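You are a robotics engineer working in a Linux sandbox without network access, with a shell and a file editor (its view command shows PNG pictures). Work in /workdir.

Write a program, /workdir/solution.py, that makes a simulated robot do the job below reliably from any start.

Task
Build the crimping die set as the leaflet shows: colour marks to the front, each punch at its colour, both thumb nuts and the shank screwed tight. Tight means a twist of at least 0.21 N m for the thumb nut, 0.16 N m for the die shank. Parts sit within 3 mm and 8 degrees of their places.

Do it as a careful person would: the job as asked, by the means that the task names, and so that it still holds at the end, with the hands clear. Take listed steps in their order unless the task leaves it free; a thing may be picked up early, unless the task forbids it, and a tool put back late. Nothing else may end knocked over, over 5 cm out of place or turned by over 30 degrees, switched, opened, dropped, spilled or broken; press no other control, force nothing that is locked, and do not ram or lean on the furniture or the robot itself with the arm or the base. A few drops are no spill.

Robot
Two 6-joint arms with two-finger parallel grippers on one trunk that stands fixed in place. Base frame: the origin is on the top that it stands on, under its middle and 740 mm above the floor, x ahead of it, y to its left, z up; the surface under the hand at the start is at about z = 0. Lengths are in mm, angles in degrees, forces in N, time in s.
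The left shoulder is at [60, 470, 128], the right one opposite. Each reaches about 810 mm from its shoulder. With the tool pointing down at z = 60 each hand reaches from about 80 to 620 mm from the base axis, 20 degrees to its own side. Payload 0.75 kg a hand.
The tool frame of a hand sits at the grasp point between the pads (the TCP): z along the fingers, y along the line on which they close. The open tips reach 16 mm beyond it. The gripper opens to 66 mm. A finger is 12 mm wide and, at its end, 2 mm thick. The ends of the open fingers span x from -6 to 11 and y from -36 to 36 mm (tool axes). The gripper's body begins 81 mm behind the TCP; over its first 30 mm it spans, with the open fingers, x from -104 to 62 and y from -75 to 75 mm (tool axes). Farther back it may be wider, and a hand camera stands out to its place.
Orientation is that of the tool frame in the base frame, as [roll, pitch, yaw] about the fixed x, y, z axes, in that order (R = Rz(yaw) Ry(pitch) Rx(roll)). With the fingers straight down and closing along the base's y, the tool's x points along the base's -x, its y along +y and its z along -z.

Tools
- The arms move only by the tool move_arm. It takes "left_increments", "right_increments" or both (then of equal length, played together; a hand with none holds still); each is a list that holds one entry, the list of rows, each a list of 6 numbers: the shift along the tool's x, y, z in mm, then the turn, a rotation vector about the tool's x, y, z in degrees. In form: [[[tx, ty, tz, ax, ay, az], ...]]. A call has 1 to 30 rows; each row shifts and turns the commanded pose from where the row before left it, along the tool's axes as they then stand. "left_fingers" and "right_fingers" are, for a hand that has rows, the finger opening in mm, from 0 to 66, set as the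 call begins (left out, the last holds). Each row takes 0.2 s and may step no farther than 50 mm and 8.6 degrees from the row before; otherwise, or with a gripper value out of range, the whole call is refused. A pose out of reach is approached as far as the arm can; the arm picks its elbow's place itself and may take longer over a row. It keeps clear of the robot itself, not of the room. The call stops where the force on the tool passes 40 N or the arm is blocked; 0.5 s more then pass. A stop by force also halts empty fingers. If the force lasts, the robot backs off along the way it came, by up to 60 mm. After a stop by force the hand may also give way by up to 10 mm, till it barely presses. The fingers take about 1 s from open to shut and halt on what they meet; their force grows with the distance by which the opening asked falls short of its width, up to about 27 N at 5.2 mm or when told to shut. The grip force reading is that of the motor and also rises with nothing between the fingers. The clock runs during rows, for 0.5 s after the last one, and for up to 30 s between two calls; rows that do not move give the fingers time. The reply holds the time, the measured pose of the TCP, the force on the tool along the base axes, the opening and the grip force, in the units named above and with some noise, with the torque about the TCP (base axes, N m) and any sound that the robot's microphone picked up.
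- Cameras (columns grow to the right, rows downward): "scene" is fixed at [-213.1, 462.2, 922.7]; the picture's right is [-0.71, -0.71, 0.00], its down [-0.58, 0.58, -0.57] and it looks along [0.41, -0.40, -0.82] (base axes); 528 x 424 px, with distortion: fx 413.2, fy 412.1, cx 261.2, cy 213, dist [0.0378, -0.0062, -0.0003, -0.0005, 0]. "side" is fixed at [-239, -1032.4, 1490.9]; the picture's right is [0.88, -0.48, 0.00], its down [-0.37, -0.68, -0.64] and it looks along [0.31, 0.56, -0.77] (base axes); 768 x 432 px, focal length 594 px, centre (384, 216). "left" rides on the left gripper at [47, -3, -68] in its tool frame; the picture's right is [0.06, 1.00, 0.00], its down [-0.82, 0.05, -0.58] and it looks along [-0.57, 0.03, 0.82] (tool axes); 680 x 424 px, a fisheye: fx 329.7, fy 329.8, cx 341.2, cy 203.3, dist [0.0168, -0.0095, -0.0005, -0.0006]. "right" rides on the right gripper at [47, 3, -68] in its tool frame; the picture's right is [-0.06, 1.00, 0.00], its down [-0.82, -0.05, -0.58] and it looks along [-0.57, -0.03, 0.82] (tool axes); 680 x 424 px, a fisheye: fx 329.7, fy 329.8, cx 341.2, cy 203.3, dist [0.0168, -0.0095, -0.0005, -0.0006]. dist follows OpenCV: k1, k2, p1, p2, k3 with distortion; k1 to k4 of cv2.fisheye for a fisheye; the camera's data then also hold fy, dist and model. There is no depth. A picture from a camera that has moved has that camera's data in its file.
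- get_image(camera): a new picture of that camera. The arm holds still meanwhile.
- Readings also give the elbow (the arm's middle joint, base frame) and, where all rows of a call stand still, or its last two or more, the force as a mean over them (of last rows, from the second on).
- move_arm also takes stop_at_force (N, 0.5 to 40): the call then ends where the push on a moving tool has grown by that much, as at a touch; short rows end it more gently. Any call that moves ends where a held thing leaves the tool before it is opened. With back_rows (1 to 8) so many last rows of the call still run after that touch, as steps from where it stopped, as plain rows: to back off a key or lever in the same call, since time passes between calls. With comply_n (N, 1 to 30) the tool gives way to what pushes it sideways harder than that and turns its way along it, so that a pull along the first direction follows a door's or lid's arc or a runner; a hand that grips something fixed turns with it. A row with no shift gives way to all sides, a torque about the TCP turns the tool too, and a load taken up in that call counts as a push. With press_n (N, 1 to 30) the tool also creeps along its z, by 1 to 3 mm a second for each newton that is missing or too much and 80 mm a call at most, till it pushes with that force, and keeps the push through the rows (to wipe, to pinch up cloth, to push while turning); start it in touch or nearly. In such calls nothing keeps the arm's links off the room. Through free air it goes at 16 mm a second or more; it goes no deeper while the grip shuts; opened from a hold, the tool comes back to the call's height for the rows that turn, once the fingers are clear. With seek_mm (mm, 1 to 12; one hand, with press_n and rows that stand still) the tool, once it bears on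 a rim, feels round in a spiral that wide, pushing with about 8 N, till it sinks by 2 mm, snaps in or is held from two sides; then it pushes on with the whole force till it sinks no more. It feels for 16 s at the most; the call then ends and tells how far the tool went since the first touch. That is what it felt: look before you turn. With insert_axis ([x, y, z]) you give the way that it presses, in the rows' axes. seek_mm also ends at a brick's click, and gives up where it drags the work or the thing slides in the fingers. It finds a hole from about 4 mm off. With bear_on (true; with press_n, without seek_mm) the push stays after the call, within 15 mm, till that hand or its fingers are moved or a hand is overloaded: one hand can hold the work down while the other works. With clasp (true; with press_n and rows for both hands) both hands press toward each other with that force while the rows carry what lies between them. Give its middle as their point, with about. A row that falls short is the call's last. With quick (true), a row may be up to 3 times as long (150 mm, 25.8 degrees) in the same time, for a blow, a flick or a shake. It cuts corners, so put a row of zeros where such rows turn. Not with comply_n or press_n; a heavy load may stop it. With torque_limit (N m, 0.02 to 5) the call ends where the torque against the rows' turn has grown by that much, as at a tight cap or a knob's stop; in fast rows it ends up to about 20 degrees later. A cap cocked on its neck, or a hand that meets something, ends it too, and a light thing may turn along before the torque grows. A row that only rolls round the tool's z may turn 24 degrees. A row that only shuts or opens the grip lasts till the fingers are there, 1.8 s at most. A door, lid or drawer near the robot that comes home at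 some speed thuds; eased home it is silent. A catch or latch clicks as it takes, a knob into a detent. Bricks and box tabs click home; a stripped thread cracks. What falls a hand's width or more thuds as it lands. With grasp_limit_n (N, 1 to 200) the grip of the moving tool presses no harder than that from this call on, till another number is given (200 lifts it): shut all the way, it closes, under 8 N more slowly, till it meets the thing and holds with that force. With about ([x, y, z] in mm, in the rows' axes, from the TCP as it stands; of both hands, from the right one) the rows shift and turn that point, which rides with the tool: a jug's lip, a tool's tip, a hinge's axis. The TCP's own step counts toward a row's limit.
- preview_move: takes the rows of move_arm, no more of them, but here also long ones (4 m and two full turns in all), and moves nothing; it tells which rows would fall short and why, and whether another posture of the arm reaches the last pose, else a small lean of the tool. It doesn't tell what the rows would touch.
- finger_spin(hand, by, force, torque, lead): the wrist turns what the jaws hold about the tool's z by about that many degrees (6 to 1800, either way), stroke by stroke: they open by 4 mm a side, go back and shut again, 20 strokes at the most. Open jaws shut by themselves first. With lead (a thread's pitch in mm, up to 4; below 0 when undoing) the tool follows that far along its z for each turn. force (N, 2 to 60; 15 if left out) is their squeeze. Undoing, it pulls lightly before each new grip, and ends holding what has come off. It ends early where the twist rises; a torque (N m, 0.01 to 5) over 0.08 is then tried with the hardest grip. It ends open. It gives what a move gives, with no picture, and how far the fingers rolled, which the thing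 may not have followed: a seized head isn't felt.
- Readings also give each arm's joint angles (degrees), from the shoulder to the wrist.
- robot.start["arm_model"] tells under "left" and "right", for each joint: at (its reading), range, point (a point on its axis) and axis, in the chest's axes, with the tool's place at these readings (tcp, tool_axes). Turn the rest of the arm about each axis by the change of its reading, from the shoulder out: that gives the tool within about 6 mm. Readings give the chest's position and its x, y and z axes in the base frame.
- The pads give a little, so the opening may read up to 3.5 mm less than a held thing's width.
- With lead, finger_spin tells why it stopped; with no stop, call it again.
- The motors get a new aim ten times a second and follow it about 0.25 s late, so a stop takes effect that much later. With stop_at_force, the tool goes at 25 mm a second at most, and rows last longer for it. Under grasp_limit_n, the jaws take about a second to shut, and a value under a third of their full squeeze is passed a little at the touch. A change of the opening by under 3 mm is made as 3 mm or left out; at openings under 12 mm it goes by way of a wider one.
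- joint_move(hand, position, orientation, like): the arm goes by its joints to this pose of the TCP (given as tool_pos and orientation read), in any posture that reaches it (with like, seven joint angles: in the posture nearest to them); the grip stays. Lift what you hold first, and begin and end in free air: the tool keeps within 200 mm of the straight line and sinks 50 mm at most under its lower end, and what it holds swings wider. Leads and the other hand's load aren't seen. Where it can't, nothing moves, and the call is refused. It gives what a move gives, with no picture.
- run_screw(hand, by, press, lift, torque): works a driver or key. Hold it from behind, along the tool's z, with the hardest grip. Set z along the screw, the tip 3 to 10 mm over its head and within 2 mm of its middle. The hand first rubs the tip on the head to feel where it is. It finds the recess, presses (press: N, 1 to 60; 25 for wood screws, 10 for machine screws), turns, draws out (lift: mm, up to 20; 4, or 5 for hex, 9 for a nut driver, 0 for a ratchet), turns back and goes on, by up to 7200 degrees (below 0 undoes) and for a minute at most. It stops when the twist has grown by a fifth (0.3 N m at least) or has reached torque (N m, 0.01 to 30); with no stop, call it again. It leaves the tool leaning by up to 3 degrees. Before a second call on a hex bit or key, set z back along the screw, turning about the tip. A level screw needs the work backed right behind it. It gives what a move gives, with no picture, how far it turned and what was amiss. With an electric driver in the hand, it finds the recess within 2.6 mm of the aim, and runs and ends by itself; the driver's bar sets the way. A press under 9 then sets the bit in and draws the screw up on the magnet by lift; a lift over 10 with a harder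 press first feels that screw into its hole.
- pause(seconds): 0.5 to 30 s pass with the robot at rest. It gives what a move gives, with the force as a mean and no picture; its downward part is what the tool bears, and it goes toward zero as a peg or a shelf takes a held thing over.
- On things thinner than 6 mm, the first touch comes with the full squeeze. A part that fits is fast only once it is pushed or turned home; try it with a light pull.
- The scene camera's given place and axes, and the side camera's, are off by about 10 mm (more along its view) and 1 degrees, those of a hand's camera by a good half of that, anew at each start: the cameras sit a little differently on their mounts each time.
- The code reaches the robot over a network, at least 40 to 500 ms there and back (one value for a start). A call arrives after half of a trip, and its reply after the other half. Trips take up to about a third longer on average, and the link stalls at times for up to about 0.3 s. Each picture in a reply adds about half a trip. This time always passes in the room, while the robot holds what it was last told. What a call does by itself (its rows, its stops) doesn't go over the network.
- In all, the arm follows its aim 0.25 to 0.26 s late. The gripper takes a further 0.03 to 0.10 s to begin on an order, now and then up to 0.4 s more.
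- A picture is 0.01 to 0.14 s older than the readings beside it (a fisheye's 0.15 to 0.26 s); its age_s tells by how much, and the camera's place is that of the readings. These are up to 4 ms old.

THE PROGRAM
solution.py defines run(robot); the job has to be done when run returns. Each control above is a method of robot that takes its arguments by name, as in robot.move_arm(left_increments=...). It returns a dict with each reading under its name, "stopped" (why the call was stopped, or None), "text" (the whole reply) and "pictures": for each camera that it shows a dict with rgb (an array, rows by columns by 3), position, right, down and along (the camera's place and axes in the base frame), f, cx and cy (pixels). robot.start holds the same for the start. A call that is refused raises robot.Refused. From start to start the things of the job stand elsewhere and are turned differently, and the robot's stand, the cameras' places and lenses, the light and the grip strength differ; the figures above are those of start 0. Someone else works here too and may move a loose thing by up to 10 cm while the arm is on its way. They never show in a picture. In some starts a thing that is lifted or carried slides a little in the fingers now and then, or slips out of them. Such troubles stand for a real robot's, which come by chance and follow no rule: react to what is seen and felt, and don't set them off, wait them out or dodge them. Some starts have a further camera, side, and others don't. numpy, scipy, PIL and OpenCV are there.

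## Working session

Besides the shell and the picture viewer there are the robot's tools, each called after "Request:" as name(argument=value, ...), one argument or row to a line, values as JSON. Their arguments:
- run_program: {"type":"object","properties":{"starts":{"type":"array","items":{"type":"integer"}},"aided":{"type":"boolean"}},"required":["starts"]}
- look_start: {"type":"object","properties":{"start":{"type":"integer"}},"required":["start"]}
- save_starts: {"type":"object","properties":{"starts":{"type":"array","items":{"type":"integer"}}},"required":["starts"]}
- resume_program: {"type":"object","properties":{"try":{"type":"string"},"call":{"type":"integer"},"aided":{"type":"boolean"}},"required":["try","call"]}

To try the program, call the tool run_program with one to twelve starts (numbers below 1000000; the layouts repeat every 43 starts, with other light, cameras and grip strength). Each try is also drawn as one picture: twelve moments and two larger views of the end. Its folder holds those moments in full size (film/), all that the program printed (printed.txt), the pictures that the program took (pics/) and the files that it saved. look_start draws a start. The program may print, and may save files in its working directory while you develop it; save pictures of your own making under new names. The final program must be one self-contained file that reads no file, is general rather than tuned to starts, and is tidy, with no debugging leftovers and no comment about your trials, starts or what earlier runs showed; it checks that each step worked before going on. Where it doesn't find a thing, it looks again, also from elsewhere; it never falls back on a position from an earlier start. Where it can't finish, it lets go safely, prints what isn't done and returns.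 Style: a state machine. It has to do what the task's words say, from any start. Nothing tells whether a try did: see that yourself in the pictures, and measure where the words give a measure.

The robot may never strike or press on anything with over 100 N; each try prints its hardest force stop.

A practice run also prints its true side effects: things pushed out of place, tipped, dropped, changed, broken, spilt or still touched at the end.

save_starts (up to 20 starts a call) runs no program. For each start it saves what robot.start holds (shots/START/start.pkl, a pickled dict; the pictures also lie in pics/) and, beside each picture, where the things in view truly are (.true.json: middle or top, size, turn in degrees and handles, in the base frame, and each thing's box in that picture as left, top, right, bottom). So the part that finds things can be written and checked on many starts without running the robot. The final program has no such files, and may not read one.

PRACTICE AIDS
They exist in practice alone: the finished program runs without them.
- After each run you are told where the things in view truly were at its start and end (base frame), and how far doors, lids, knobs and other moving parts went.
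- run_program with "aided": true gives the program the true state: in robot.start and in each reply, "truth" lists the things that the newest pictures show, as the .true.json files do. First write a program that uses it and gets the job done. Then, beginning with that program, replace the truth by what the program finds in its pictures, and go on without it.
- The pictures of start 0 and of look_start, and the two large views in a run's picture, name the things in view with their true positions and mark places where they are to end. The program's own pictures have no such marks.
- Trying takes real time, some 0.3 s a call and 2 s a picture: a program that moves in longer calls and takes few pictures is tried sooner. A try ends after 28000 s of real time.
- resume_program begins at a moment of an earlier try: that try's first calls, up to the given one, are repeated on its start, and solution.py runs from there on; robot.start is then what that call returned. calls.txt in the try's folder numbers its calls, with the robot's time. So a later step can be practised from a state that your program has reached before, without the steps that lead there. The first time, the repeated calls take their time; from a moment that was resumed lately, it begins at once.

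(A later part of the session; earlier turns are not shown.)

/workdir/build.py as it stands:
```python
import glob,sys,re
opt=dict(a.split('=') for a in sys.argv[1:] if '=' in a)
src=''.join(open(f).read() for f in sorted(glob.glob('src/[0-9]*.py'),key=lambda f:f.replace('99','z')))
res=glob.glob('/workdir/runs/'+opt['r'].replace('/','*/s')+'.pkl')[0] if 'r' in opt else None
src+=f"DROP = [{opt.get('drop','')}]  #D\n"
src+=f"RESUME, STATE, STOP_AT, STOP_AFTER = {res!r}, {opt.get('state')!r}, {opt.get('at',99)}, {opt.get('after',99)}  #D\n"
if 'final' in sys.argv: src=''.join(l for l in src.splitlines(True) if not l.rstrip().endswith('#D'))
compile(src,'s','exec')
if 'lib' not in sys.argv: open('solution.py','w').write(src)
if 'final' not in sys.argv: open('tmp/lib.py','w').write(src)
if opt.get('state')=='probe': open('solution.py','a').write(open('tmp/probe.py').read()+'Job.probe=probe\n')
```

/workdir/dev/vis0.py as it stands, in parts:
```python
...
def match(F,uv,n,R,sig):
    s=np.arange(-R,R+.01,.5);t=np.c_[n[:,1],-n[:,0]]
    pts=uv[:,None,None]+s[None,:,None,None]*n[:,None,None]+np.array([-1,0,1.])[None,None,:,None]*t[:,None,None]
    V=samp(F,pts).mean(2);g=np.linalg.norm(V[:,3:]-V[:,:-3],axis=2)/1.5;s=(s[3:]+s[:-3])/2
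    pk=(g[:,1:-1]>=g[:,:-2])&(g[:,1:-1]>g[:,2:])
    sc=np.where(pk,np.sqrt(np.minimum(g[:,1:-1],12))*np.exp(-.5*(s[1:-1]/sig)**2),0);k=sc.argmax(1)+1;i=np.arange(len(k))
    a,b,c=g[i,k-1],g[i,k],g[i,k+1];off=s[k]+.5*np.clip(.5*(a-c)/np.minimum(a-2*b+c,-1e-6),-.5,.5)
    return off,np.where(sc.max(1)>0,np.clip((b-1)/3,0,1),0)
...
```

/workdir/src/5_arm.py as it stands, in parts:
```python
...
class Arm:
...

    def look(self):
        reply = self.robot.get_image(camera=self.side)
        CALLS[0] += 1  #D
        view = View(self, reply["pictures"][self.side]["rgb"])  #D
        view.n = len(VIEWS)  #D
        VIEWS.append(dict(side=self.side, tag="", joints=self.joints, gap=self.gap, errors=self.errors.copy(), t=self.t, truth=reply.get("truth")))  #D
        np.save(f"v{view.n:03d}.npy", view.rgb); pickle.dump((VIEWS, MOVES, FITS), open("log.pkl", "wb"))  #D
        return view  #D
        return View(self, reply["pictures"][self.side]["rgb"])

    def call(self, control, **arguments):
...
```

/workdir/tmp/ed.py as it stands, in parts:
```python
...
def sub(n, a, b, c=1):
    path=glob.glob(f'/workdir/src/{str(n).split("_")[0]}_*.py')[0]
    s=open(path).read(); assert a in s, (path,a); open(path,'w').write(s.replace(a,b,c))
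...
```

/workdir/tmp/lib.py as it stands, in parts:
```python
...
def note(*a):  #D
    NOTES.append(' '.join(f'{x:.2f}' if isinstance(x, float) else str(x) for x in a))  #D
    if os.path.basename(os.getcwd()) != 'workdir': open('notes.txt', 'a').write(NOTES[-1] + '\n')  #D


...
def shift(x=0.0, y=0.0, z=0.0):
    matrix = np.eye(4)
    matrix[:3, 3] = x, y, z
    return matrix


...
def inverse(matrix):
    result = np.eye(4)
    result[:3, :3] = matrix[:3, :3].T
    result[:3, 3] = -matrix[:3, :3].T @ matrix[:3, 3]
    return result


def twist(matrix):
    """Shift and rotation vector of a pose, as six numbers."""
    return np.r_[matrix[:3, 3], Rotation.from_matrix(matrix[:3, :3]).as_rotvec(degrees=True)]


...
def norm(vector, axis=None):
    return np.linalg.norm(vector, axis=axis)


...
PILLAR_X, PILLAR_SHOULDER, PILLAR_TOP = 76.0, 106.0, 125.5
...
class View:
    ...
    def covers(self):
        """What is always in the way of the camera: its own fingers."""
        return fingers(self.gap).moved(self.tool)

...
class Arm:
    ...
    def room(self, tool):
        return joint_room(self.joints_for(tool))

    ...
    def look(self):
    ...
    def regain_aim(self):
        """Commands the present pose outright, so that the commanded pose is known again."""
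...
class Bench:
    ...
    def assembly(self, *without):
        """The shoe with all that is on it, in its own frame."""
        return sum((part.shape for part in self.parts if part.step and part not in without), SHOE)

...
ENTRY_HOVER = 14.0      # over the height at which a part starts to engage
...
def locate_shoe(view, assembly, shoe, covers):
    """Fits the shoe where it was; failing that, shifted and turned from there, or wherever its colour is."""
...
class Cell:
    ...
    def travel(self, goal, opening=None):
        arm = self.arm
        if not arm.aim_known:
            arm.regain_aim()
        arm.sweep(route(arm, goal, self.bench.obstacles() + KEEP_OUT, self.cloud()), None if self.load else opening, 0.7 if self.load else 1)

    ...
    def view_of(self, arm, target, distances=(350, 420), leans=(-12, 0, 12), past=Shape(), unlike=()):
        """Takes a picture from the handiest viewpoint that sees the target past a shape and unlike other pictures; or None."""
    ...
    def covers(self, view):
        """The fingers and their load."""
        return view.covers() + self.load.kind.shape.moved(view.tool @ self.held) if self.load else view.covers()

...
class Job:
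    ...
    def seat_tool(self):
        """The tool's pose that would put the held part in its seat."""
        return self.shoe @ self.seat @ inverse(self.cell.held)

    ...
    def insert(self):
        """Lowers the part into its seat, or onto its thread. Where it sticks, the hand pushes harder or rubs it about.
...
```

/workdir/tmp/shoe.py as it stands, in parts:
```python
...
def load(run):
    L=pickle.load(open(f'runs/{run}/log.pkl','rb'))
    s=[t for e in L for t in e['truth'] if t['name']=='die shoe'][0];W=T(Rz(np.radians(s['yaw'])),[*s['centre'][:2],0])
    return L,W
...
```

```bash
cd /workdir && python - <<'E'
import sys,json,glob,re,os; sys.path.insert(0,'tmp')
from ov import *
np.set_printoptions(suppress=True,linewidth=220)
rows=[]
for d in sorted(glob.glob('runs/0[3-6]*')):
    if not os.path.exists(d+'/log.pkl') or not os.path.exists(d+'/notes.txt'): continue
    try: V,M,F=pickle.load(open(d+'/log.pkl','rb'))
    except Exception as e: continue
    T=np.array([m[1] for m in M])
    for l in open(d+'/notes.txt'):
        m=re.match(r'  shoe (\d+) ([\d.]+) (\d+) \[(.*)\]',l)
        if m and int(m[1])<len(V):
            v=V[int(m[1])]; tw=np.array(m[4].split(),float); i=np.searchsorted(T,v['t']+1e-6)-1
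            if i<1: continue
            mv=M[i]
            rows.append((d[5:],int(m[1]),float(m[2]),norm(tw[:3]),v['joints'],mv[8],mv[4]-mv[2],mv[1]-M[i-1][1]))
print(len(rows))
for lo,hi in ((0,20),(20,25),(25,30),(30,40),(40,60),(60,170)):
    r=[x for x in rows if lo<=x[4][2]<hi and x[5]>=6]
    print(lo,hi,len(r),np.percentile([x[3] for x in r],[50,90,99,100]).round(1) if r else '')
for x in rows:
    if (x[3]>5 or x[2]<0.4) and not x[0].startswith('036_start12'): print(x[0],x[1],x[2],round(x[3],1),x[4].round(0),x[5],x[6].round(0),round(x[7],1))
E
sed -n '/^def raised/,/^def route/p' src/6_bench.py
```

```text
3218
0 20 23 [ 1.2  8.1 16.5 17.7]
20 25 30 [0.8 1.4 3.  3.3]
25 30 43 [0.8 1.5 2.4 2.7]
30 40 67 [0.7 1.5 2.7 2.8]
40 60 184 [0.6 1.3 2.5 3.1]
60 170 1402 [0.5 1.5 3.2 6.4]
040_start6 187 0.34 0.7 [59. 20. 82. -2. 79. 11.] 4 [ -0.   0.   0.  -0.  -0. -16.] 1.8
042_start12 157 0.56 5.0 [ 63.  -1. 102.   0.  79. -41.] 4 [-0. -2. -4.  0.  5. -0.] 1.6
055_start47 178 0.81 14.1 [64. 25. 63. -0. 90. 20.] 4 [-0. -0. -5. -0.  5. -0.] 1.6
055_start47 182 0.7 6.4 [81.  7. 90. -1. 82.  8.] 13 [ 34.  16. -42.  -0.  27.   4.] 4.0
058_start56 187 0.45 5.1 [ 74.   6.  93.  -3.  80. -16.] 17 [ 33. -10.  -7.  -0.  17.  35.] 4.9
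068_start33 52 0.25 17.7 [-55.  55.  19.   4. 112.  32.] 13 [ 13.  24. -61.   1.  38. -43.] 3.4
068_start33 54 0.15 12.6 [-55.  63.  16.   4. 105.  32.] 14 [ -1.  26. -17.   1.  -8. -34.] 4.8
068_start33 56 0.81 9.6 [-55.  55.  17.   4. 112.  31.] 7 [  2.  16. -14.   0.  -1.   8.] 3.6
068_start33 57 0.51 10.3 [-56.  49.  47.   5.  91.  32.] 2 [ 0. -0.  1. -0. -1. -0.] 0.9
def raised(arm, joints, height, ahead=0):
    """Joint angles that lift the tool to the height and so far ahead, or as near to that as the arm gets."""
    tool = arm.tool_at(joints)
    lifted = shift(ahead, 0, max(0.0, height - tool[2, 3])) @ tool
    inward = unit(np.r_[SHOULDER[arm.side][:2] - tool[:2, 3], 0])
    for pull in (0, 15, 30, 50, 75, 100, -25, -50):
        candidate = arm.joints_for(shift(*pull * inward) @ lifted)
        if joint_room(candidate) > min(0, joint_room(joints) - 1):
            return candidate
    return joints


def route(arm, goal, obstacles, cloud):
```

```bash
cd /workdir && cat > tmp/probe.py <<'E'


def probe(self):
    cell, arm, step, bench = self.cell, self.arm, self.step, self.bench
    self.shoe = base = bench.shoe
    def burst(tag, first=None):
        views = [first or arm.look()]
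        for k in range(2):
            r = arm.robot.pause(seconds=0.5); note("   joints", np.array(r["left_joint angles"]), arm.joints); views.append(arm.look())
        for v in views:
            fit = locate_shoe(v, bench.assembly(), base, cell.covers(v))
            note(tag, v.n, fit.support, twist(inverse(base) @ fit.pose))
    heights = np.linspace(max(PILLAR_TOP + 8 - step.seat[2, 3], step.entry + 32), step.entry + ENTRY_HOVER, 6)
    height = next((z for z in heights if arm.room(shift(z=z) @ self.seat_tool()) > 1), heights[-1])
    cell.travel(shift(z=height) @ self.seat_tool())
    burst("A")
    arm.regain_aim()
    burst("B", cell.view_of(arm, base[:3, 3] + (0, 0, 30), (300, 360, 430), (0, -12)))
    cell.travel(shift(z=height) @ self.seat_tool())
    burst("C")
    cell.travel(shift(z=30) @ self.seat_tool())
    burst("D")
    return None
E
python build.py r=068_start33/179 state=probe
```

```text
(no output)
```

Request:
resume_program(
  try="068_start33",
  call=179,
  aided=true,
)

```text
start 33: the program ran to its end; ended at 302 s after 25 calls; force stops 0; side effects: die guide is still touched; picture: runs/069_start33/film.png
truly, at the start (base frame, mm): die shoe middle [338.0, 16.0, 63.0], turned -86.0 degrees; anvil middle [589.0, 297.0, 12.0], turned -3.0 degrees; strip guide middle [354.0, 308.0, 10.0], turned -25.0 degrees; stop post middle [302.0, 367.0, 20.0], turned 17.0 degrees; die spring middle [174.0, 217.0, 25.0], turned -65.0 degrees; guide bush middle [199.0, 410.0, 14.0], turned 165.0 degrees; strip guide middle [230.0, 24.0, 10.0], turned 37.0 degrees; stop post middle [404.0, 233.0, 20.0], turned 94.0 degrees; die spring middle [356.0, 217.0, 25.0], turned 45.0 degrees; guide bush middle [257.0, 231.0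, 14.0], turned -40.0 degrees; punch plate middle [481.0, 125.0, 6.0], turned -92.0 degrees; wire punch middle [213.0, -170.0, 26.0], turned -92.0 degrees; sleeve punch middle [215.0, -87.0, 26.0], turned -92.0 degrees; trim punch middle [214.0, -129.0, 26.0], turned -92.0 degrees; top plate middle [449.0, -108.0, 11.0], turned -89.0 degrees; thumb nut middle [388.0, -228.0, 8.0], turned 146.0 degrees
truly, at the end (base frame, mm): die shoe middle [338.0, 16.0, 63.0], turned -86.0 degrees; anvil middle [338.0, 15.0, 34.0], turned -86.0 degrees; strip guide middle [301.0, 13.0, 32.0], turned -85.0 degrees; stop post middle [302.0, 367.0, 20.0], turned 17.0 degrees; die spring middle [174.0, 217.0, 25.0], turned -65.0 degrees; guide bush middle [199.0, 410.0, 14.0], turned 165.0 degrees; strip guide middle [375.0, 21.0, 71.0], turned 95.0 degrees; stop post middle [404.0, 233.0, 20.0], turned 94.0 degrees; die spring middle [356.0, 217.0, 25.0], turned 45.0 degrees; guide bush middle [257.0, 231.0, 14.0], turned -40.0 degrees; punch plate middle [481.0, 125.0, 6.0], turned -92.0 degrees; wire punch middle [213.0, -170.0, 26.0], turned -92.0 degrees; sleeve punch middle [215.0, -87.0, 26.0], turned -92.0 degrees; trim punch middle [214.0, -129.0, 26.0], turned -92.0 degrees; top plate middle [449.0, -108.0, 11.0], turned -89.0 degrees; thumb nut middle [388.0, -228.0, 8.0], turned 146.0 degrees
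Not done: strip guide, stop post, stop post, spring, spring, guide bush, guide bush, punch plate, red punch, yellow punch, green punch, top plate, thumb nut, thumb nut, shank
```

```bash
cd /workdir && cat runs/069_start33/notes.txt; cat runs/069_start33/calls.txt | tail -27 | tr '\n' ';'
```

```text
== probe t=274 calls=179
   joints [ 55.3  56.6   0.   14.7  -4.6 113.6 -32.2] [-55.3  56.1  15.4   4.5 113.2  32.1]
   joints [ 55.3  56.5   0.   14.8  -4.6 113.6 -32.1] [-55.3  56.1  15.4   4.5 113.2  32.1]
A 0 0.42 [-27.5  -8.4 -22.2  -0.1   7.4  -1.9]
A 1 0.76 [-1.9  0.9 -2.4  0.6  1.3 -0.6]
A 2 0.75 [ 1.8  2.8  1.1  0.9  0.8 -0.8]
   joints [ 53.7  37.8   0.   33.4  -3.8 112.5 -66.5] [-53.7  37.7  34.2   3.7 112.3  66.5]
   joints [ 53.7  37.8   0.   33.4  -3.8 112.5 -66.5] [-53.7  37.7  34.2   3.7 112.3  66.5]
B 3 0.89 [14.3  9.6 16.1  2.1 -2.1 -0.3]
B 4 0.84 [-1.5 -0.4 -2.6  0.3  0.5 -0.3]
B 5 0.85 [-1.7 -0.7 -3.3  0.3  0.6 -0.3]
   joints [ 55.4  54.8   0.   15.4  -4.5 113.  -31.9] [-55.4  54.   16.5   4.4 112.3  31.8]
   joints [ 55.4  54.8   0.   15.5  -4.5 113.  -31.9] [-55.4  54.   16.5   4.4 112.3  31.8]
C 6 0.74 [-16.1  -6.8 -16.7  -0.9   4.1  -0.6]
C 7 0.72 [ 3.2  4.3  2.5  1.1  0.4 -0.6]
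C 8 0.75 [ 3.4  4.4  2.9  1.   0.2 -0.5]
   joints [ 55.3  46.4   0.   46.6  -4.3  90.4 -31.3] [-55.3  46.3  47.1   4.3  90.4  31.2]
   joints [ 55.3  46.4   0.   46.5  -4.3  90.5 -31.3] [-55.3  46.3  47.1   4.3  90.4  31.2]
D 9 0.16 [26.8  7.9  9.7 -0.5 -9.2 10.9]
D 10 0.74 [-0.2  0.  -0.7  0.8  0.8 -0.1]
D 11 0.75 [-0.9 -0.4 -1.6  0.7  0.9 -0.1]
178 274.5 s move_arm;179 274.6 s get_image;180 277.8 s move_arm;181 277.9 s get_image;182 279.0 s pause;183 279.0 s get_image;184 280.1 s pause;185 280.2 s get_image;186 282.6 s joint_move;187 284.8 s move_arm;188 284.9 s get_image;189 285.9 s pause;190 286.0 s get_image;191 287.1 s pause;192 287.1 s get_image;193 290.9 s move_arm;194 291.0 s get_image;195 292.1 s pause;196 292.1 s get_image;197 293.2 s pause;198 293.3 s get_image;199 299.9 s move_arm;200 299.9 s get_image;201 301.0 s pause;202 301.1 s get_image;203 302.1 s pause;204 302.2 s get_image;
```

```bash
cd /workdir && cat > tmp/e.py <<'E'
from ed import *
sub(5,'''    def look(self):
''','''    def look(self):
        """Takes a picture, once the arm has stood for longer than a picture is old."""
        self.call("pause", seconds=0.5)
''')
E
cd tmp && python e.py && cd .. && sed -n '/def read/,/def tool_at/p;/def look(/,/def send/p' src/5_arm.py | cut -c1-170; python build.py r=068_start33/157 at=4
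```

```text
    def read(self, reply):
        side = self.side
        turn = Rotation.from_euler("xyz", reply[side + "_orientation"], degrees=True).as_rotvec(degrees=True)
        self.joints = backward(side, pose(reply[side + "_tool_pos"], turn))
        self.force = np.array(reply[side + "_wrist_force"], float)
        self.torque = np.array(reply[side + "_torque"], float)
        self.gap = reply[side + "_finger_gap"]
        self.grip = reply[side + "_grasp_force"]  #D
        self.text = reply.get("text", "")
        self.t = reply["t"]  #D

    def tool_at(self, joints, errors=None):
    def look(self):
        """Takes a picture, once the arm has stood for longer than a picture is old."""
        self.call("pause", seconds=0.5)
        reply = self.robot.get_image(camera=self.side)
        CALLS[0] += 1  #D
        view = View(self, reply["pictures"][self.side]["rgb"])  #D
        view.n = len(VIEWS)  #D
        VIEWS.append(dict(side=self.side, tag="", joints=self.joints, gap=self.gap, errors=self.errors.copy(), t=self.t, truth=reply.get("truth")))  #D
        np.save(f"v{view.n:03d}.npy", view.rgb); pickle.dump((VIEWS, MOVES, FITS), open("log.pkl", "wb"))  #D
        return view  #D
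        return View(self, reply["pictures"][self.side]["rgb"])

    def call(self, control, **arguments):
        CALLS[0] += 1  #D
        try:
            reply = getattr(self.robot, control)(**arguments)
        except self.robot.Refused as refusal:
            raise Trouble(f"{control} was refused: {refusal}") from refusal
        self.read(reply)
        if reply["stopped"] or "out of reach" in self.text:
            self.aim, self.aim_known = self.holding_aim(), False
            note("STOPPED", self.side, control, reply["stopped"], [l for l in self.text.split("\n") if "reach" in l])  #D
            return False
        return True

    def send(self, aims, opening=None, rest=0, **options):
```

Request:
resume_program(
  try="068_start33",
  call=157,
  aided=true,
)

```text
start 33: the program ran to its end; ended at 375 s after 123 calls; force stops 0; side effects: none; picture: runs/070_start33/film.png
truly, at the start (base frame, mm): die shoe middle [338.0, 16.0, 63.0], turned -86.0 degrees; anvil middle [589.0, 297.0, 12.0], turned -3.0 degrees; strip guide middle [354.0, 308.0, 10.0], turned -25.0 degrees; stop post middle [302.0, 367.0, 20.0], turned 17.0 degrees; die spring middle [174.0, 217.0, 25.0], turned -65.0 degrees; guide bush middle [199.0, 410.0, 14.0], turned 165.0 degrees; strip guide middle [230.0, 24.0, 10.0], turned 37.0 degrees; stop post middle [404.0, 233.0, 20.0], turned 94.0 degrees; die spring middle [356.0, 217.0, 25.0], turned 45.0 degrees; guide bush middle [257.0, 231.0, 14.0], turned -40.0 degrees; punch plate middle [481.0, 125.0, 6.0], turned -92.0 degrees; wire punch middle [213.0, -170.0, 26.0], turned -92.0 degrees; sleeve punch middle [215.0, -87.0, 26.0], turned -92.0 degrees; trim punch middle [214.0, -129.0,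 26.0], turned -92.0 degrees; top plate middle [449.0, -108.0, 11.0], turned -89.0 degrees; thumb nut middle [388.0, -228.0, 8.0], turned 146.0 degrees
truly, at the end (base frame, mm): die shoe middle [338.0, 16.0, 63.0], turned -86.0 degrees; anvil middle [339.0, 15.0, 34.0], turned -86.0 degrees; strip guide middle [301.0, 13.0, 32.0], turned -85.0 degrees; stop post middle [342.0, -32.0, 42.0], turned -40.0 degrees; die spring middle [174.0, 217.0, 25.0], turned -65.0 degrees; guide bush middle [199.0, 410.0, 14.0], turned 165.0 degrees; strip guide middle [377.0, 18.0, 32.0], turned 94.0 degrees; stop post middle [404.0, 233.0, 20.0], turned 94.0 degrees; die spring middle [356.0, 217.0, 25.0], turned 45.0 degrees; guide bush middle [257.0, 231.0, 14.0], turned -40.0 degrees; punch plate middle [481.0, 125.0, 6.0], turned -92.0 degrees; wire punch middle [213.0, -170.0, 26.0], turned -92.0 degrees; sleeve punch middle [215.0, -87.0, 26.0], turned -92.0 degrees; trim punch middle [214.0, -129.0, 26.0], turned -92.0 degrees; top plate middle [449.0, -108.0, 11.0], turned -89.0 degrees; thumb nut middle [388.0, -228.0, 8.0], turned 146.0 degrees
Not done: stop post, spring, spring, guide bush, guide bush, punch plate, red punch, yellow punch, green punch, top plate, thumb nut, thumb nut, shank
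```

```bash
cd /workdir && grep "shoe\|TROUBLE\|seated\|  left" runs/070_start33/notes.txt | cut -c1-120; python build.py final && rm -rf tmp/src_071 && cp -r src tmp/src_071 && cp solution.py tmp/final_071.py && grep -c "#D" solution.py; md5sum solution.py
```

```text
  shoe 3 0.75 322 [ 0.6  2.  -1.6  0.5  0.6 -0.4]
  shoe 4 0.69 256 [-0.5 -1.4  1.7  0.3  0.   0.3]
  left 1.35 -1.30
  shoe 6 0.77 293 [ 0.7  0.2 -0.   0.6  0.5 -0. ]
  seated 6 strip guide 0.89 105 [ 0.6  0.4 -0.1  1.4  0.1]
  shoe 10 0.82 137 [ 0.2  0.9 -0.   0.1  0.4 -0.4]
  shoe 11 0.69 235 [-1.6 -1.2  0.8  0.2  0.8  0.2]
  left 0.63 0.08
  shoe 13 0.69 209 [ 1.  -0.  -0.2  0.4  0.4  0.1]
  seated 13 stop post 0.91 44 [ 0.8 -0.1 -0.  -0.7 -0.7]
0
5a9ab680aeb263d7dcecc90119b28444  solution.py
```

Request:
run_program(
  starts=[37,38,39,40,41,42],
)

```text
start 37: the program ran to its end; ended at 2086 s after 1439 calls; force stops 0; side effects: none; picture: runs/071_start37/film.png
truly, at the start (base frame, mm): die shoe middle [256.0, -70.0, 63.0], turned 12.0 degrees; anvil middle [397.0, 71.0, 12.0], turned -133.0 degrees; strip guide middle [327.0, 291.0, 10.0], turned 25.0 degrees; stop post middle [146.0, 325.0, 20.0], turned 106.0 degrees; die spring middle [327.0, 183.0, 25.0], turned 28.0 degrees; guide bush middle [360.0, 404.0, 14.0], turned -80.0 degrees; strip guide middle [237.0, 115.0, 10.0], turned 85.0 degrees; stop post middle [150.0, 80.0, 20.0], turned -2.0 degrees; die spring middle [165.0, 190.0, 25.0], turned -24.0 degrees; guide bush middle [317.0, 67.0, 14.0], turned 129.0 degrees; punch plate middle [534.0, 320.0, 6.0], turned 71.0 degrees; wire punch middle [217.0, -380.0, 26.0], turned -117.0 degrees; sleeve punch middle [256.0, -305.0, 26.0], turned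 -117.0 degrees; trim punch middle [237.0, -342.0, 26.0], turned -117.0 degrees; top plate middle [223.0, -205.0, 11.0], turned 5.0 degrees; thumb nut middle [428.0, -297.0, 8.0], turned -108.0 degrees
truly, at the end (base frame, mm): die shoe middle [256.0, -70.0, 63.0], turned 12.0 degrees; anvil middle [256.0, -70.0, 34.0], turned 12.0 degrees; strip guide middle [263.0, -107.0, 32.0], turned -168.0 degrees; stop post middle [209.0, -80.0, 42.0], turned -153.0 degrees; die spring middle [181.0, -85.0, 47.0], turned 41.0 degrees; guide bush middle [331.0, -54.0, 86.0], turned -168.0 degrees; strip guide middle [248.0, -33.0, 32.0], turned -168.0 degrees; stop post middle [303.0, -60.0, 42.0], turned -68.0 degrees; die spring middle [330.0, -55.0, 47.0], turned -12.0 degrees; guide bush middle [182.0, -84.0, 86.0], turned 146.0 degrees; punch plate middle [255.0, -68.0, 83.0], turned 12.0 degrees; wire punch middle [232.0, -73.0, 77.0], turned -91.0 degrees; sleeve punch middle [255.0, -69.0, 77.0], turned -137.0 degrees; trim punch middle [278.0, -63.0, 77.0], turned -137.0 degrees; top plate middle [255.0, -70.0, 110.0], turned 12.0 degrees; thumb nut middle [330.0, -54.0, 117.0], turned -93.0 degrees
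The die set is built.

start 38: the program ran to its end; ended at 2570 s after 1529 calls; force stops 0; side effects: none; picture: runs/071_start38/film.png
truly, at the start (base frame, mm): die shoe middle [279.0, -121.0, 63.0], turned 131.0 degrees; anvil middle [187.0, 262.0, 12.0], turned -162.0 degrees; strip guide middle [367.0, 254.0, 10.0], turned 46.0 degrees; stop post middle [323.0, 350.0, 20.0], turned 180.0 degrees; die spring middle [31.0, 111.0, 25.0], turned -109.0 degrees; guide bush middle [366.0, 107.0, 14.0], turned 137.0 degrees; strip guide middle [232.0, 356.0, 10.0], turned 152.0 degrees; stop post middle [534.0, 244.0, 20.0], turned -95.0 degrees; die spring middle [171.0, 337.0, 25.0], turned 104.0 degrees; guide bush middle [395.0, 172.0, 14.0], turned 42.0 degrees; punch plate middle [256.0, 115.0, 6.0], turned -72.0 degrees; wire punch middle [236.0, -442.0, 26.0], turned -87.0 degrees; sleeve punch middle [231.0, -358.0, 26.0], turned -87.0 degrees; trim punch middle [234.0, -400.0, 26.0], turned -87.0 degrees; top plate middle [518.0, -447.0, 11.0], turned -80.0 degrees; thumb nut middle [305.0, -305.0, 8.0], turned 117.0 degrees
truly, at the end (base frame, mm): die shoe middle [280.0, -121.0, 63.0], turned 131.0 degrees; anvil middle [280.0, -120.0, 34.0], turned -49.0 degrees; strip guide middle [309.0, -96.0, 32.0], turned -49.0 degrees; stop post middle [248.0, -85.0, 42.0], turned -16.0 degrees; die spring middle [330.0, -178.0, 47.0], turned 161.0 degrees; guide bush middle [330.0, -178.0, 86.0], turned 131.0 degrees; strip guide middle [251.0, -145.0, 32.0], turned -49.0 degrees; stop post middle [311.0, -157.0, 42.0], turned 67.0 degrees; die spring middle [230.0, -64.0, 47.0], turned -139.0 degrees; guide bush middle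 [230.0, -64.0, 86.0], turned -2.0 degrees; punch plate middle [280.0, -121.0, 83.0], turned 131.0 degrees; wire punch middle [295.0, -139.0, 77.0], turned -45.0 degrees; sleeve punch middle [280.0, -121.0, 77.0], turned -3.0 degrees; trim punch middle [265.0, -103.0, 77.0], turned 29.0 degrees; top plate middle [280.0, -121.0, 110.0], turned 131.0 degrees; thumb nut middle [329.0, -178.0, 117.0], turned 121.0 degrees
approach: the anvil is not where it was
The die set is built.

start 39: the program ran to its end; ended at 2487 s after 1376 calls; force stops 0; side effects: none; picture: runs/071_start39/film.png
truly, at the start (base frame, mm): die shoe middle [216.0, -49.0, 63.0], turned 12.0 degrees; anvil middle [342.0, 302.0, 12.0], turned 110.0 degrees; strip guide middle [246.0, 283.0, 10.0], turned -125.0 degrees; stop post middle [356.0, 366.0, 20.0], turned -61.0 degrees; die spring middle [494.0, 409.0, 25.0], turned 15.0 degrees; guide bush middle [249.0, 202.0, 14.0], turned 160.0 degrees; strip guide middle [532.0, 339.0, 10.0], turned -47.0 degrees; stop post middle [380.0, -35.0, 20.0], turned 76.0 degrees; die spring middle [255.0, 381.0, 25.0], turned 131.0 degrees; guide bush middle [353.0, 136.0, 14.0], turned 75.0 degrees; punch plate middle [470.0, 153.0, 6.0], turned -96.0 degrees; wire punch middle [159.0, -305.0, 26.0], turned -122.0 degrees; sleeve punch middle [203.0, -234.0, 26.0], turned -122.0 degrees; trim punch middle [181.0, -269.0, 26.0], turned -122.0 degrees; top plate middle [464.0, -264.0, 11.0], turned 95.0 degrees; thumb nut middle [385.0, -116.0, 8.0], turned -154.0 degrees
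truly, at the end (base frame, mm): die shoe middle [216.0, -49.0, 63.0], turned 12.0 degrees; anvil middle [216.0, -49.0, 34.0], turned -168.0 degrees; strip guide middle [208.0, -11.0, 32.0], turned 13.0 degrees; stop post middle [169.0, -59.0, 42.0], turned 145.0 degrees; die spring middle [290.0, -34.0, 47.0], turned 13.0 degrees; guide bush middle [142.0, -64.0, 86.0], turned 101.0 degrees; strip guide middle [223.0, -86.0, 32.0], turned -167.0 degrees; stop post middle [263.0, -39.0, 42.0], turned 43.0 degrees; die spring middle [142.0, -65.0, 47.0], turned 24.0 degrees; guide bush middle [291.0, -34.0, 86.0], turned 56.0 degrees; punch plate middle [215.0, -50.0, 83.0], turned 11.0 degrees; wire punch middle [192.0, -55.0, 77.0], turned -111.0 degrees; sleeve punch middle [215.0, -49.0, 77.0], turned -171.0 degrees; trim punch middle [239.0, -45.0, 77.0], turned -171.0 degrees; top plate middle [216.0, -48.0, 110.0], turned 12.0 degrees; thumb nut middle [290.0, -33.0, 117.0], turned -151.0 degrees
approach: the guide bush is not where it was
The die set is built.

start 40: the program ran to its end; ended at 1992 s after 1463 calls; force stops 0; side effects: none; picture: runs/071_start40/film.png
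truly, at the start (base frame, mm): die shoe middle [327.0, 10.0, 63.0], turned 101.0 degrees; anvil middle [286.0, 476.0, 12.0], turned -125.0 degrees; strip guide middle [181.0, 362.0, 10.0], turned 45.0 degrees; stop post middle [166.0, 95.0, 20.0], turned 89.0 degrees; die spring middle [187.0, 189.0, 25.0], turned 61.0 degrees; guide bush middle [327.0, 207.0, 14.0], turned -31.0 degrees; strip guide middle [263.0, 216.0, 10.0], turned -31.0 degrees; stop post middle [395.0, 235.0, 20.0], turned -32.0 degrees; die spring middle [326.0, 354.0, 25.0], turned 178.0 degrees; guide bush middle [384.0, 323.0, 14.0], turned 153.0 degrees; punch plate middle [473.0, 124.0, 6.0], turned -81.0 degrees; wire punch middle [266.0, -315.0, 26.0], turned -63.0 degrees; sleeve punch middle [228.0, -240.0, 26.0], turned -63.0 degrees; trim punch middle [247.0, -278.0, 26.0], turned -63.0 degrees; top plate middle [132.0, -34.0, 11.0], turned -121.0 degrees; thumb nut middle [418.0, -198.0, 8.0], turned -72.0 degrees
truly, at the end (base frame, mm): die shoe middle [327.0, 10.0, 63.0], turned 101.0 degrees; anvil middle [327.0, 10.0, 34.0], turned 101.0 degrees; strip guide middle [365.0, 17.0, 32.0], turned 101.0 degrees; stop post middle [336.0, -37.0, 42.0], turned 86.0 degrees; die spring middle [313.0, 85.0, 47.0], turned 43.0 degrees; guide bush middle [313.0, 85.0, 86.0], turned -34.0 degrees; strip guide middle [290.0, 3.0, 32.0], turned -79.0 degrees; stop post middle [319.0, 57.0, 42.0], turned 101.0 degrees; die spring middle [342.0, -65.0, 47.0], turned 130.0 degrees; guide bush middle [342.0, -65.0, 86.0], turned 145.0 degrees; punch plate middle [329.0, 9.0, 83.0], turned 101.0 degrees; top plate middle [327.0, 10.0, 110.0], turned -79.0 degrees; thumb nut middle [313.0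, 85.0, 117.0], turned -12.0 degrees; thumb nut middle [341.0, -65.0, 117.0], turned -116.0 degrees; die shank middle [327.0, 10.0, 129.0], turned -34.0 degrees; punch block middle [246.0, -277.0, 15.0], turned -64.0 degrees
lift: the spring is not seen between the fingers
grasp: the fingers did not close on the guide bush
The die set is built.

start 41: the program ran to its end; ended at 3109 s after 1863 calls; force stops 0; side effects: none; picture: runs/071_start41/film.png
truly, at the start (base frame, mm): die shoe middle [263.0, -81.0, 63.0], turned -13.0 degrees; anvil middle [231.0, 139.0, 12.0], turned -101.0 degrees; strip guide middle [521.0, 293.0, 10.0], turned 10.0 degrees; stop post middle [512.0, 248.0, 20.0], turned -68.0 degrees; die spring middle [371.0, 336.0, 25.0], turned 106.0 degrees; guide bush middle [386.0, 287.0, 14.0], turned 2.0 degrees; strip guide middle [364.0, 231.0, 10.0], turned 140.0 degrees; stop post middle [169.0, 90.0, 20.0], turned -39.0 degrees; die spring middle [275.0, 29.0, 25.0], turned 176.0 degrees; guide bush middle [368.0, 418.0, 14.0], turned -47.0 degrees; punch plate middle [461.0, 100.0, 6.0], turned 84.0 degrees; wire punch middle [224.0, -275.0, 26.0], turned -57.0 degrees; sleeve punch middle [178.0, -205.0, 26.0], turned -57.0 degrees; trim punch middle [201.0, -240.0, 26.0], turned -57.0 degrees; top plate middle [438.0, -372.0, 11.0], turned 84.0 degrees; thumb nut middle [334.0, -215.0, 8.0], turned -95.0 degrees
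truly, at the end (base frame, mm): die shoe middle [263.0, -81.0, 63.0], turned -13.0 degrees; anvil middle [262.0, -81.0, 34.0], turned 167.0 degrees; strip guide middle [254.0, -118.0, 32.0], turned 167.0 degrees; stop post middle [216.0, -69.0, 42.0], turned 119.0 degrees; die spring middle [189.0, -63.0, 47.0], turned 76.0 degrees; guide bush middle [189.0, -63.0, 86.0], turned -45.0 degrees; strip guide middle [272.0, -44.0, 32.0], turned 166.0 degrees; stop post middle [310.0, -91.0, 42.0], turned -127.0 degrees; die spring middle [337.0, -97.0, 47.0], turned 132.0 degrees; guide bush middle [337.0, -98.0, 86.0], turned 176.0 degrees; punch plate middle [263.0, -80.0, 83.0], turned -13.0 degrees; wire punch middle [240.0, -76.0, 77.0], turned -55.0 degrees; sleeve punch middle [263.0, -80.0, 77.0], turned -146.0 degrees; trim punch middle [286.0, -86.0, 77.0], turned -130.0 degrees; top plate middle [263.0, -80.0, 110.0], turned -13.0 degrees; thumb nut middle [337.0, -98.0, 117.0], turned -81.0 degrees
align: the left arm was stopped on its way
align: the right arm was stopped on its way
set_down: the right arm was stopped on its way
search: the thumb nut was not found
The die set is built.

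start 42: the program ran to its end; ended at 1886 s after 1448 calls; force stops 0; side effects: none; picture: runs/071_start42/film.png
truly, at the start (base frame, mm): die shoe middle [270.0, -42.0, 63.0], turned -6.0 degrees; anvil middle [256.0, 146.0, 12.0], turned 12.0 degrees; strip guide middle [122.0, -164.0, 10.0], turned -23.0 degrees; stop post middle [311.0, 98.0, 20.0], turned -21.0 degrees; die spring middle [241.0, 263.0, 25.0], turned -118.0 degrees; guide bush middle [394.0, 185.0, 14.0], turned -37.0 degrees; strip guide middle [85.0, 239.0, 10.0], turned -39.0 degrees; stop post middle [85.0, 30.0, 20.0], turned -85.0 degrees; die spring middle [447.0, 377.0, 25.0], turned -44.0 degrees; guide bush middle [302.0, 224.0, 14.0], turned 15.0 degrees; punch plate middle [463.0, 45.0, 6.0], turned -103.0 degrees; wire punch middle [195.0, -307.0, 26.0], turned -97.0 degrees; sleeve punch middle [206.0, -224.0, 26.0], turned -97.0 degrees; trim punch middle [200.0, -265.0, 26.0], turned -97.0 degrees; top plate middle [488.0, -244.0, 11.0], turned -106.0 degrees; thumb nut middle [273.0, -364.0, 8.0], turned -67.0 degrees
truly, at the end (base frame, mm): die shoe middle [270.0, -42.0, 63.0], turned -6.0 degrees; anvil middle [270.0, -42.0, 34.0], turned -6.0 degrees; strip guide middle [266.0, -80.0, 32.0], turned 175.0 degrees; stop post middle [317.0, -47.0, 42.0], turned 41.0 degrees; die spring middle [194.0, -35.0, 47.0], turned -80.0 degrees; guide bush middle [346.0, -50.0, 86.0], turned -51.0 degrees; strip guide middle [274.0, -4.0, 32.0], turned -6.0 degrees; stop post middle [222.0, -37.0, 42.0], turned -54.0 degrees; die spring middle [346.0, -50.0, 47.0], turned -65.0 degrees; guide bush middle [194.0, -34.0, 86.0], turned -6.0 degrees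; punch plate middle [271.0, -44.0, 83.0], turned -6.0 degrees; wire punch middle [247.0, -41.0, 77.0], turned -74.0 degrees; sleeve punch middle [270.0, -43.0, 77.0], turned -164.0 degrees; trim punch middle [294.0, -47.0, 77.0], turned -164.0 degrees; top plate middle [270.0, -42.0, 110.0], turned 174.0 degrees; thumb nut middle [345.0, -50.0, 117.0], turned -49.0 degrees
The die set is built.
```

```bash
cd /workdir && cat > tmp/ends.py <<'E'
import cv2,numpy as np,glob,sys,json
# for each run: the last hand picture, and the last picture in which the three punch heads are seen on the punch plate
ims=[]
for r in sys.argv[1:]:
    fs=sorted(glob.glob(f'runs/{r}/pics/*.png'),key=lambda f:int(f.split('/')[-1].split('_')[0]))
    def heads(f):
        h=cv2.cvtColor(cv2.imread(f),cv2.COLOR_BGR2HSV).astype(int); s=(h[...,1]>130)&(h[...,2]>90)
        return min(((h[...,0]>50)&(h[...,0]<80)&s).sum(),(((h[...,0]<4)|(h[...,0]>172))&s).sum())
    late=fs[len(fs)//2:]
    good=[f for f in late if heads(f)>500]
    row=[cv2.imread(good[-1] if good else late[0]),cv2.imread(fs[-1]),cv2.resize(cv2.imread(sorted(glob.glob(f'runs/{r}/film/*.png'))[-1]),(528,424))]
    cv2.putText(row[0],r,(5,30),0,1,(0,255,255),2)
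    ims.append(cv2.resize(np.hstack(row),None,fx=.46,fy=.46,interpolation=cv2.INTER_AREA))
if len(ims)%2: ims.append(ims[0]*0)
cv2.imwrite('tmp/a.png',np.vstack([np.hstack(ims[i:i+2]) for i in range(0,len(ims),2)]))
E
python tmp/ends.py 071_start{37,38,39,40,41,42}
```

```text
(no output)
```

View /workdir/tmp/a.png

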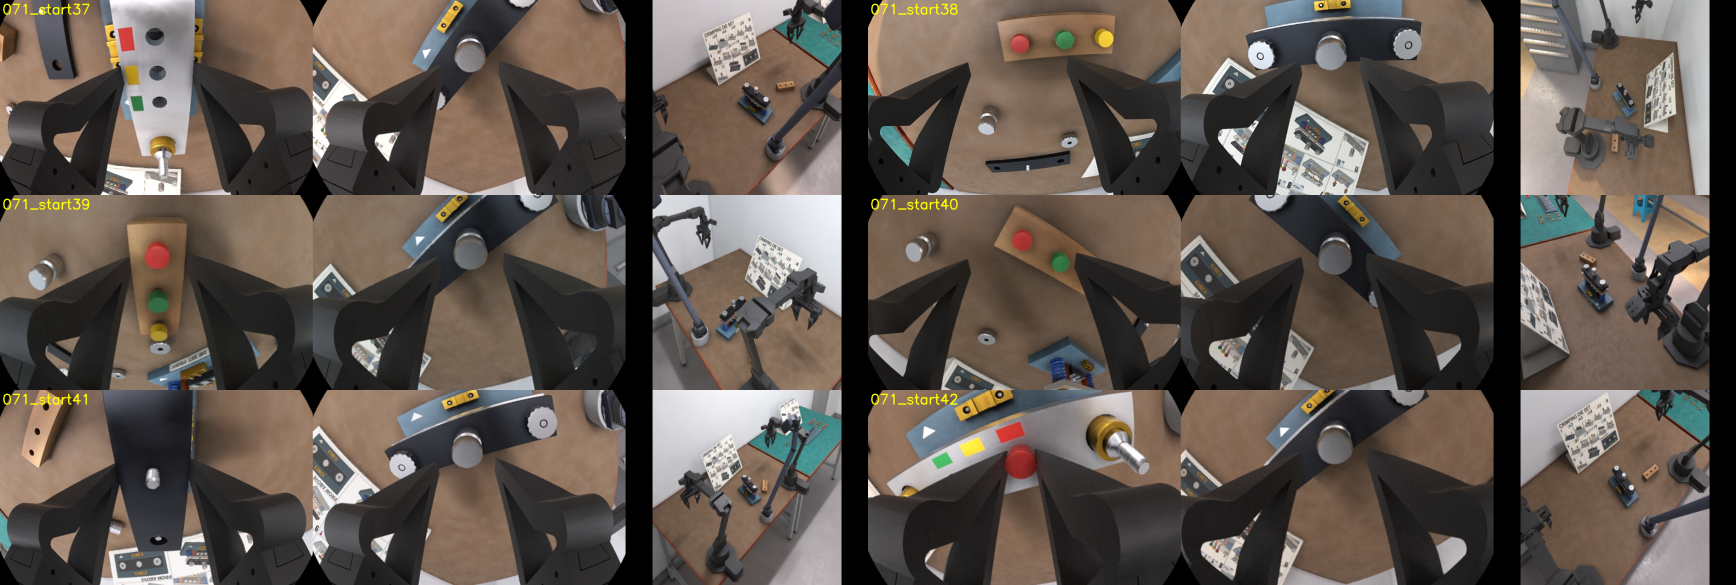

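```bash
cd /workdir && python - <<'E'
import cv2,numpy as np,glob
def pics(r): return sorted(glob.glob(f'runs/{r}/pics/*.png'),key=lambda f:int(f.split('/')[-1].split('_')[0]))
fs=pics('071_start40'); print(len(fs))
def green(f):
    h=cv2.cvtColor(cv2.imread(f)[:300,150:550],cv2.COLOR_BGR2HSV).astype(int); s=(h[...,1]>110)&(h[...,2]>60)
    return ((h[...,0]>55)&(h[...,0]<76)&s).sum()
idx=[i for i,f in enumerate(fs) if green(f)>400]
print(idx[-14:])
sel=[fs[i] for i in idx[-6:]]
ims=[cv2.resize(cv2.imread(f),None,fx=.5,fy=.5,interpolation=cv2.INTER_AREA) for f in sel]
for im,f in zip(ims,sel): cv2.putText(im,'40 '+f.split('/')[-1],(5,16),0,.5,(0,255,255),1)
cv2.imwrite('tmp/a.png',np.vstack([np.hstack(ims[:3]),np.hstack(ims[3:])]))
E
```

```text
196
[112, 113, 115, 120, 121, 122, 127, 128, 129, 130, 131, 132, 133, 138]
```

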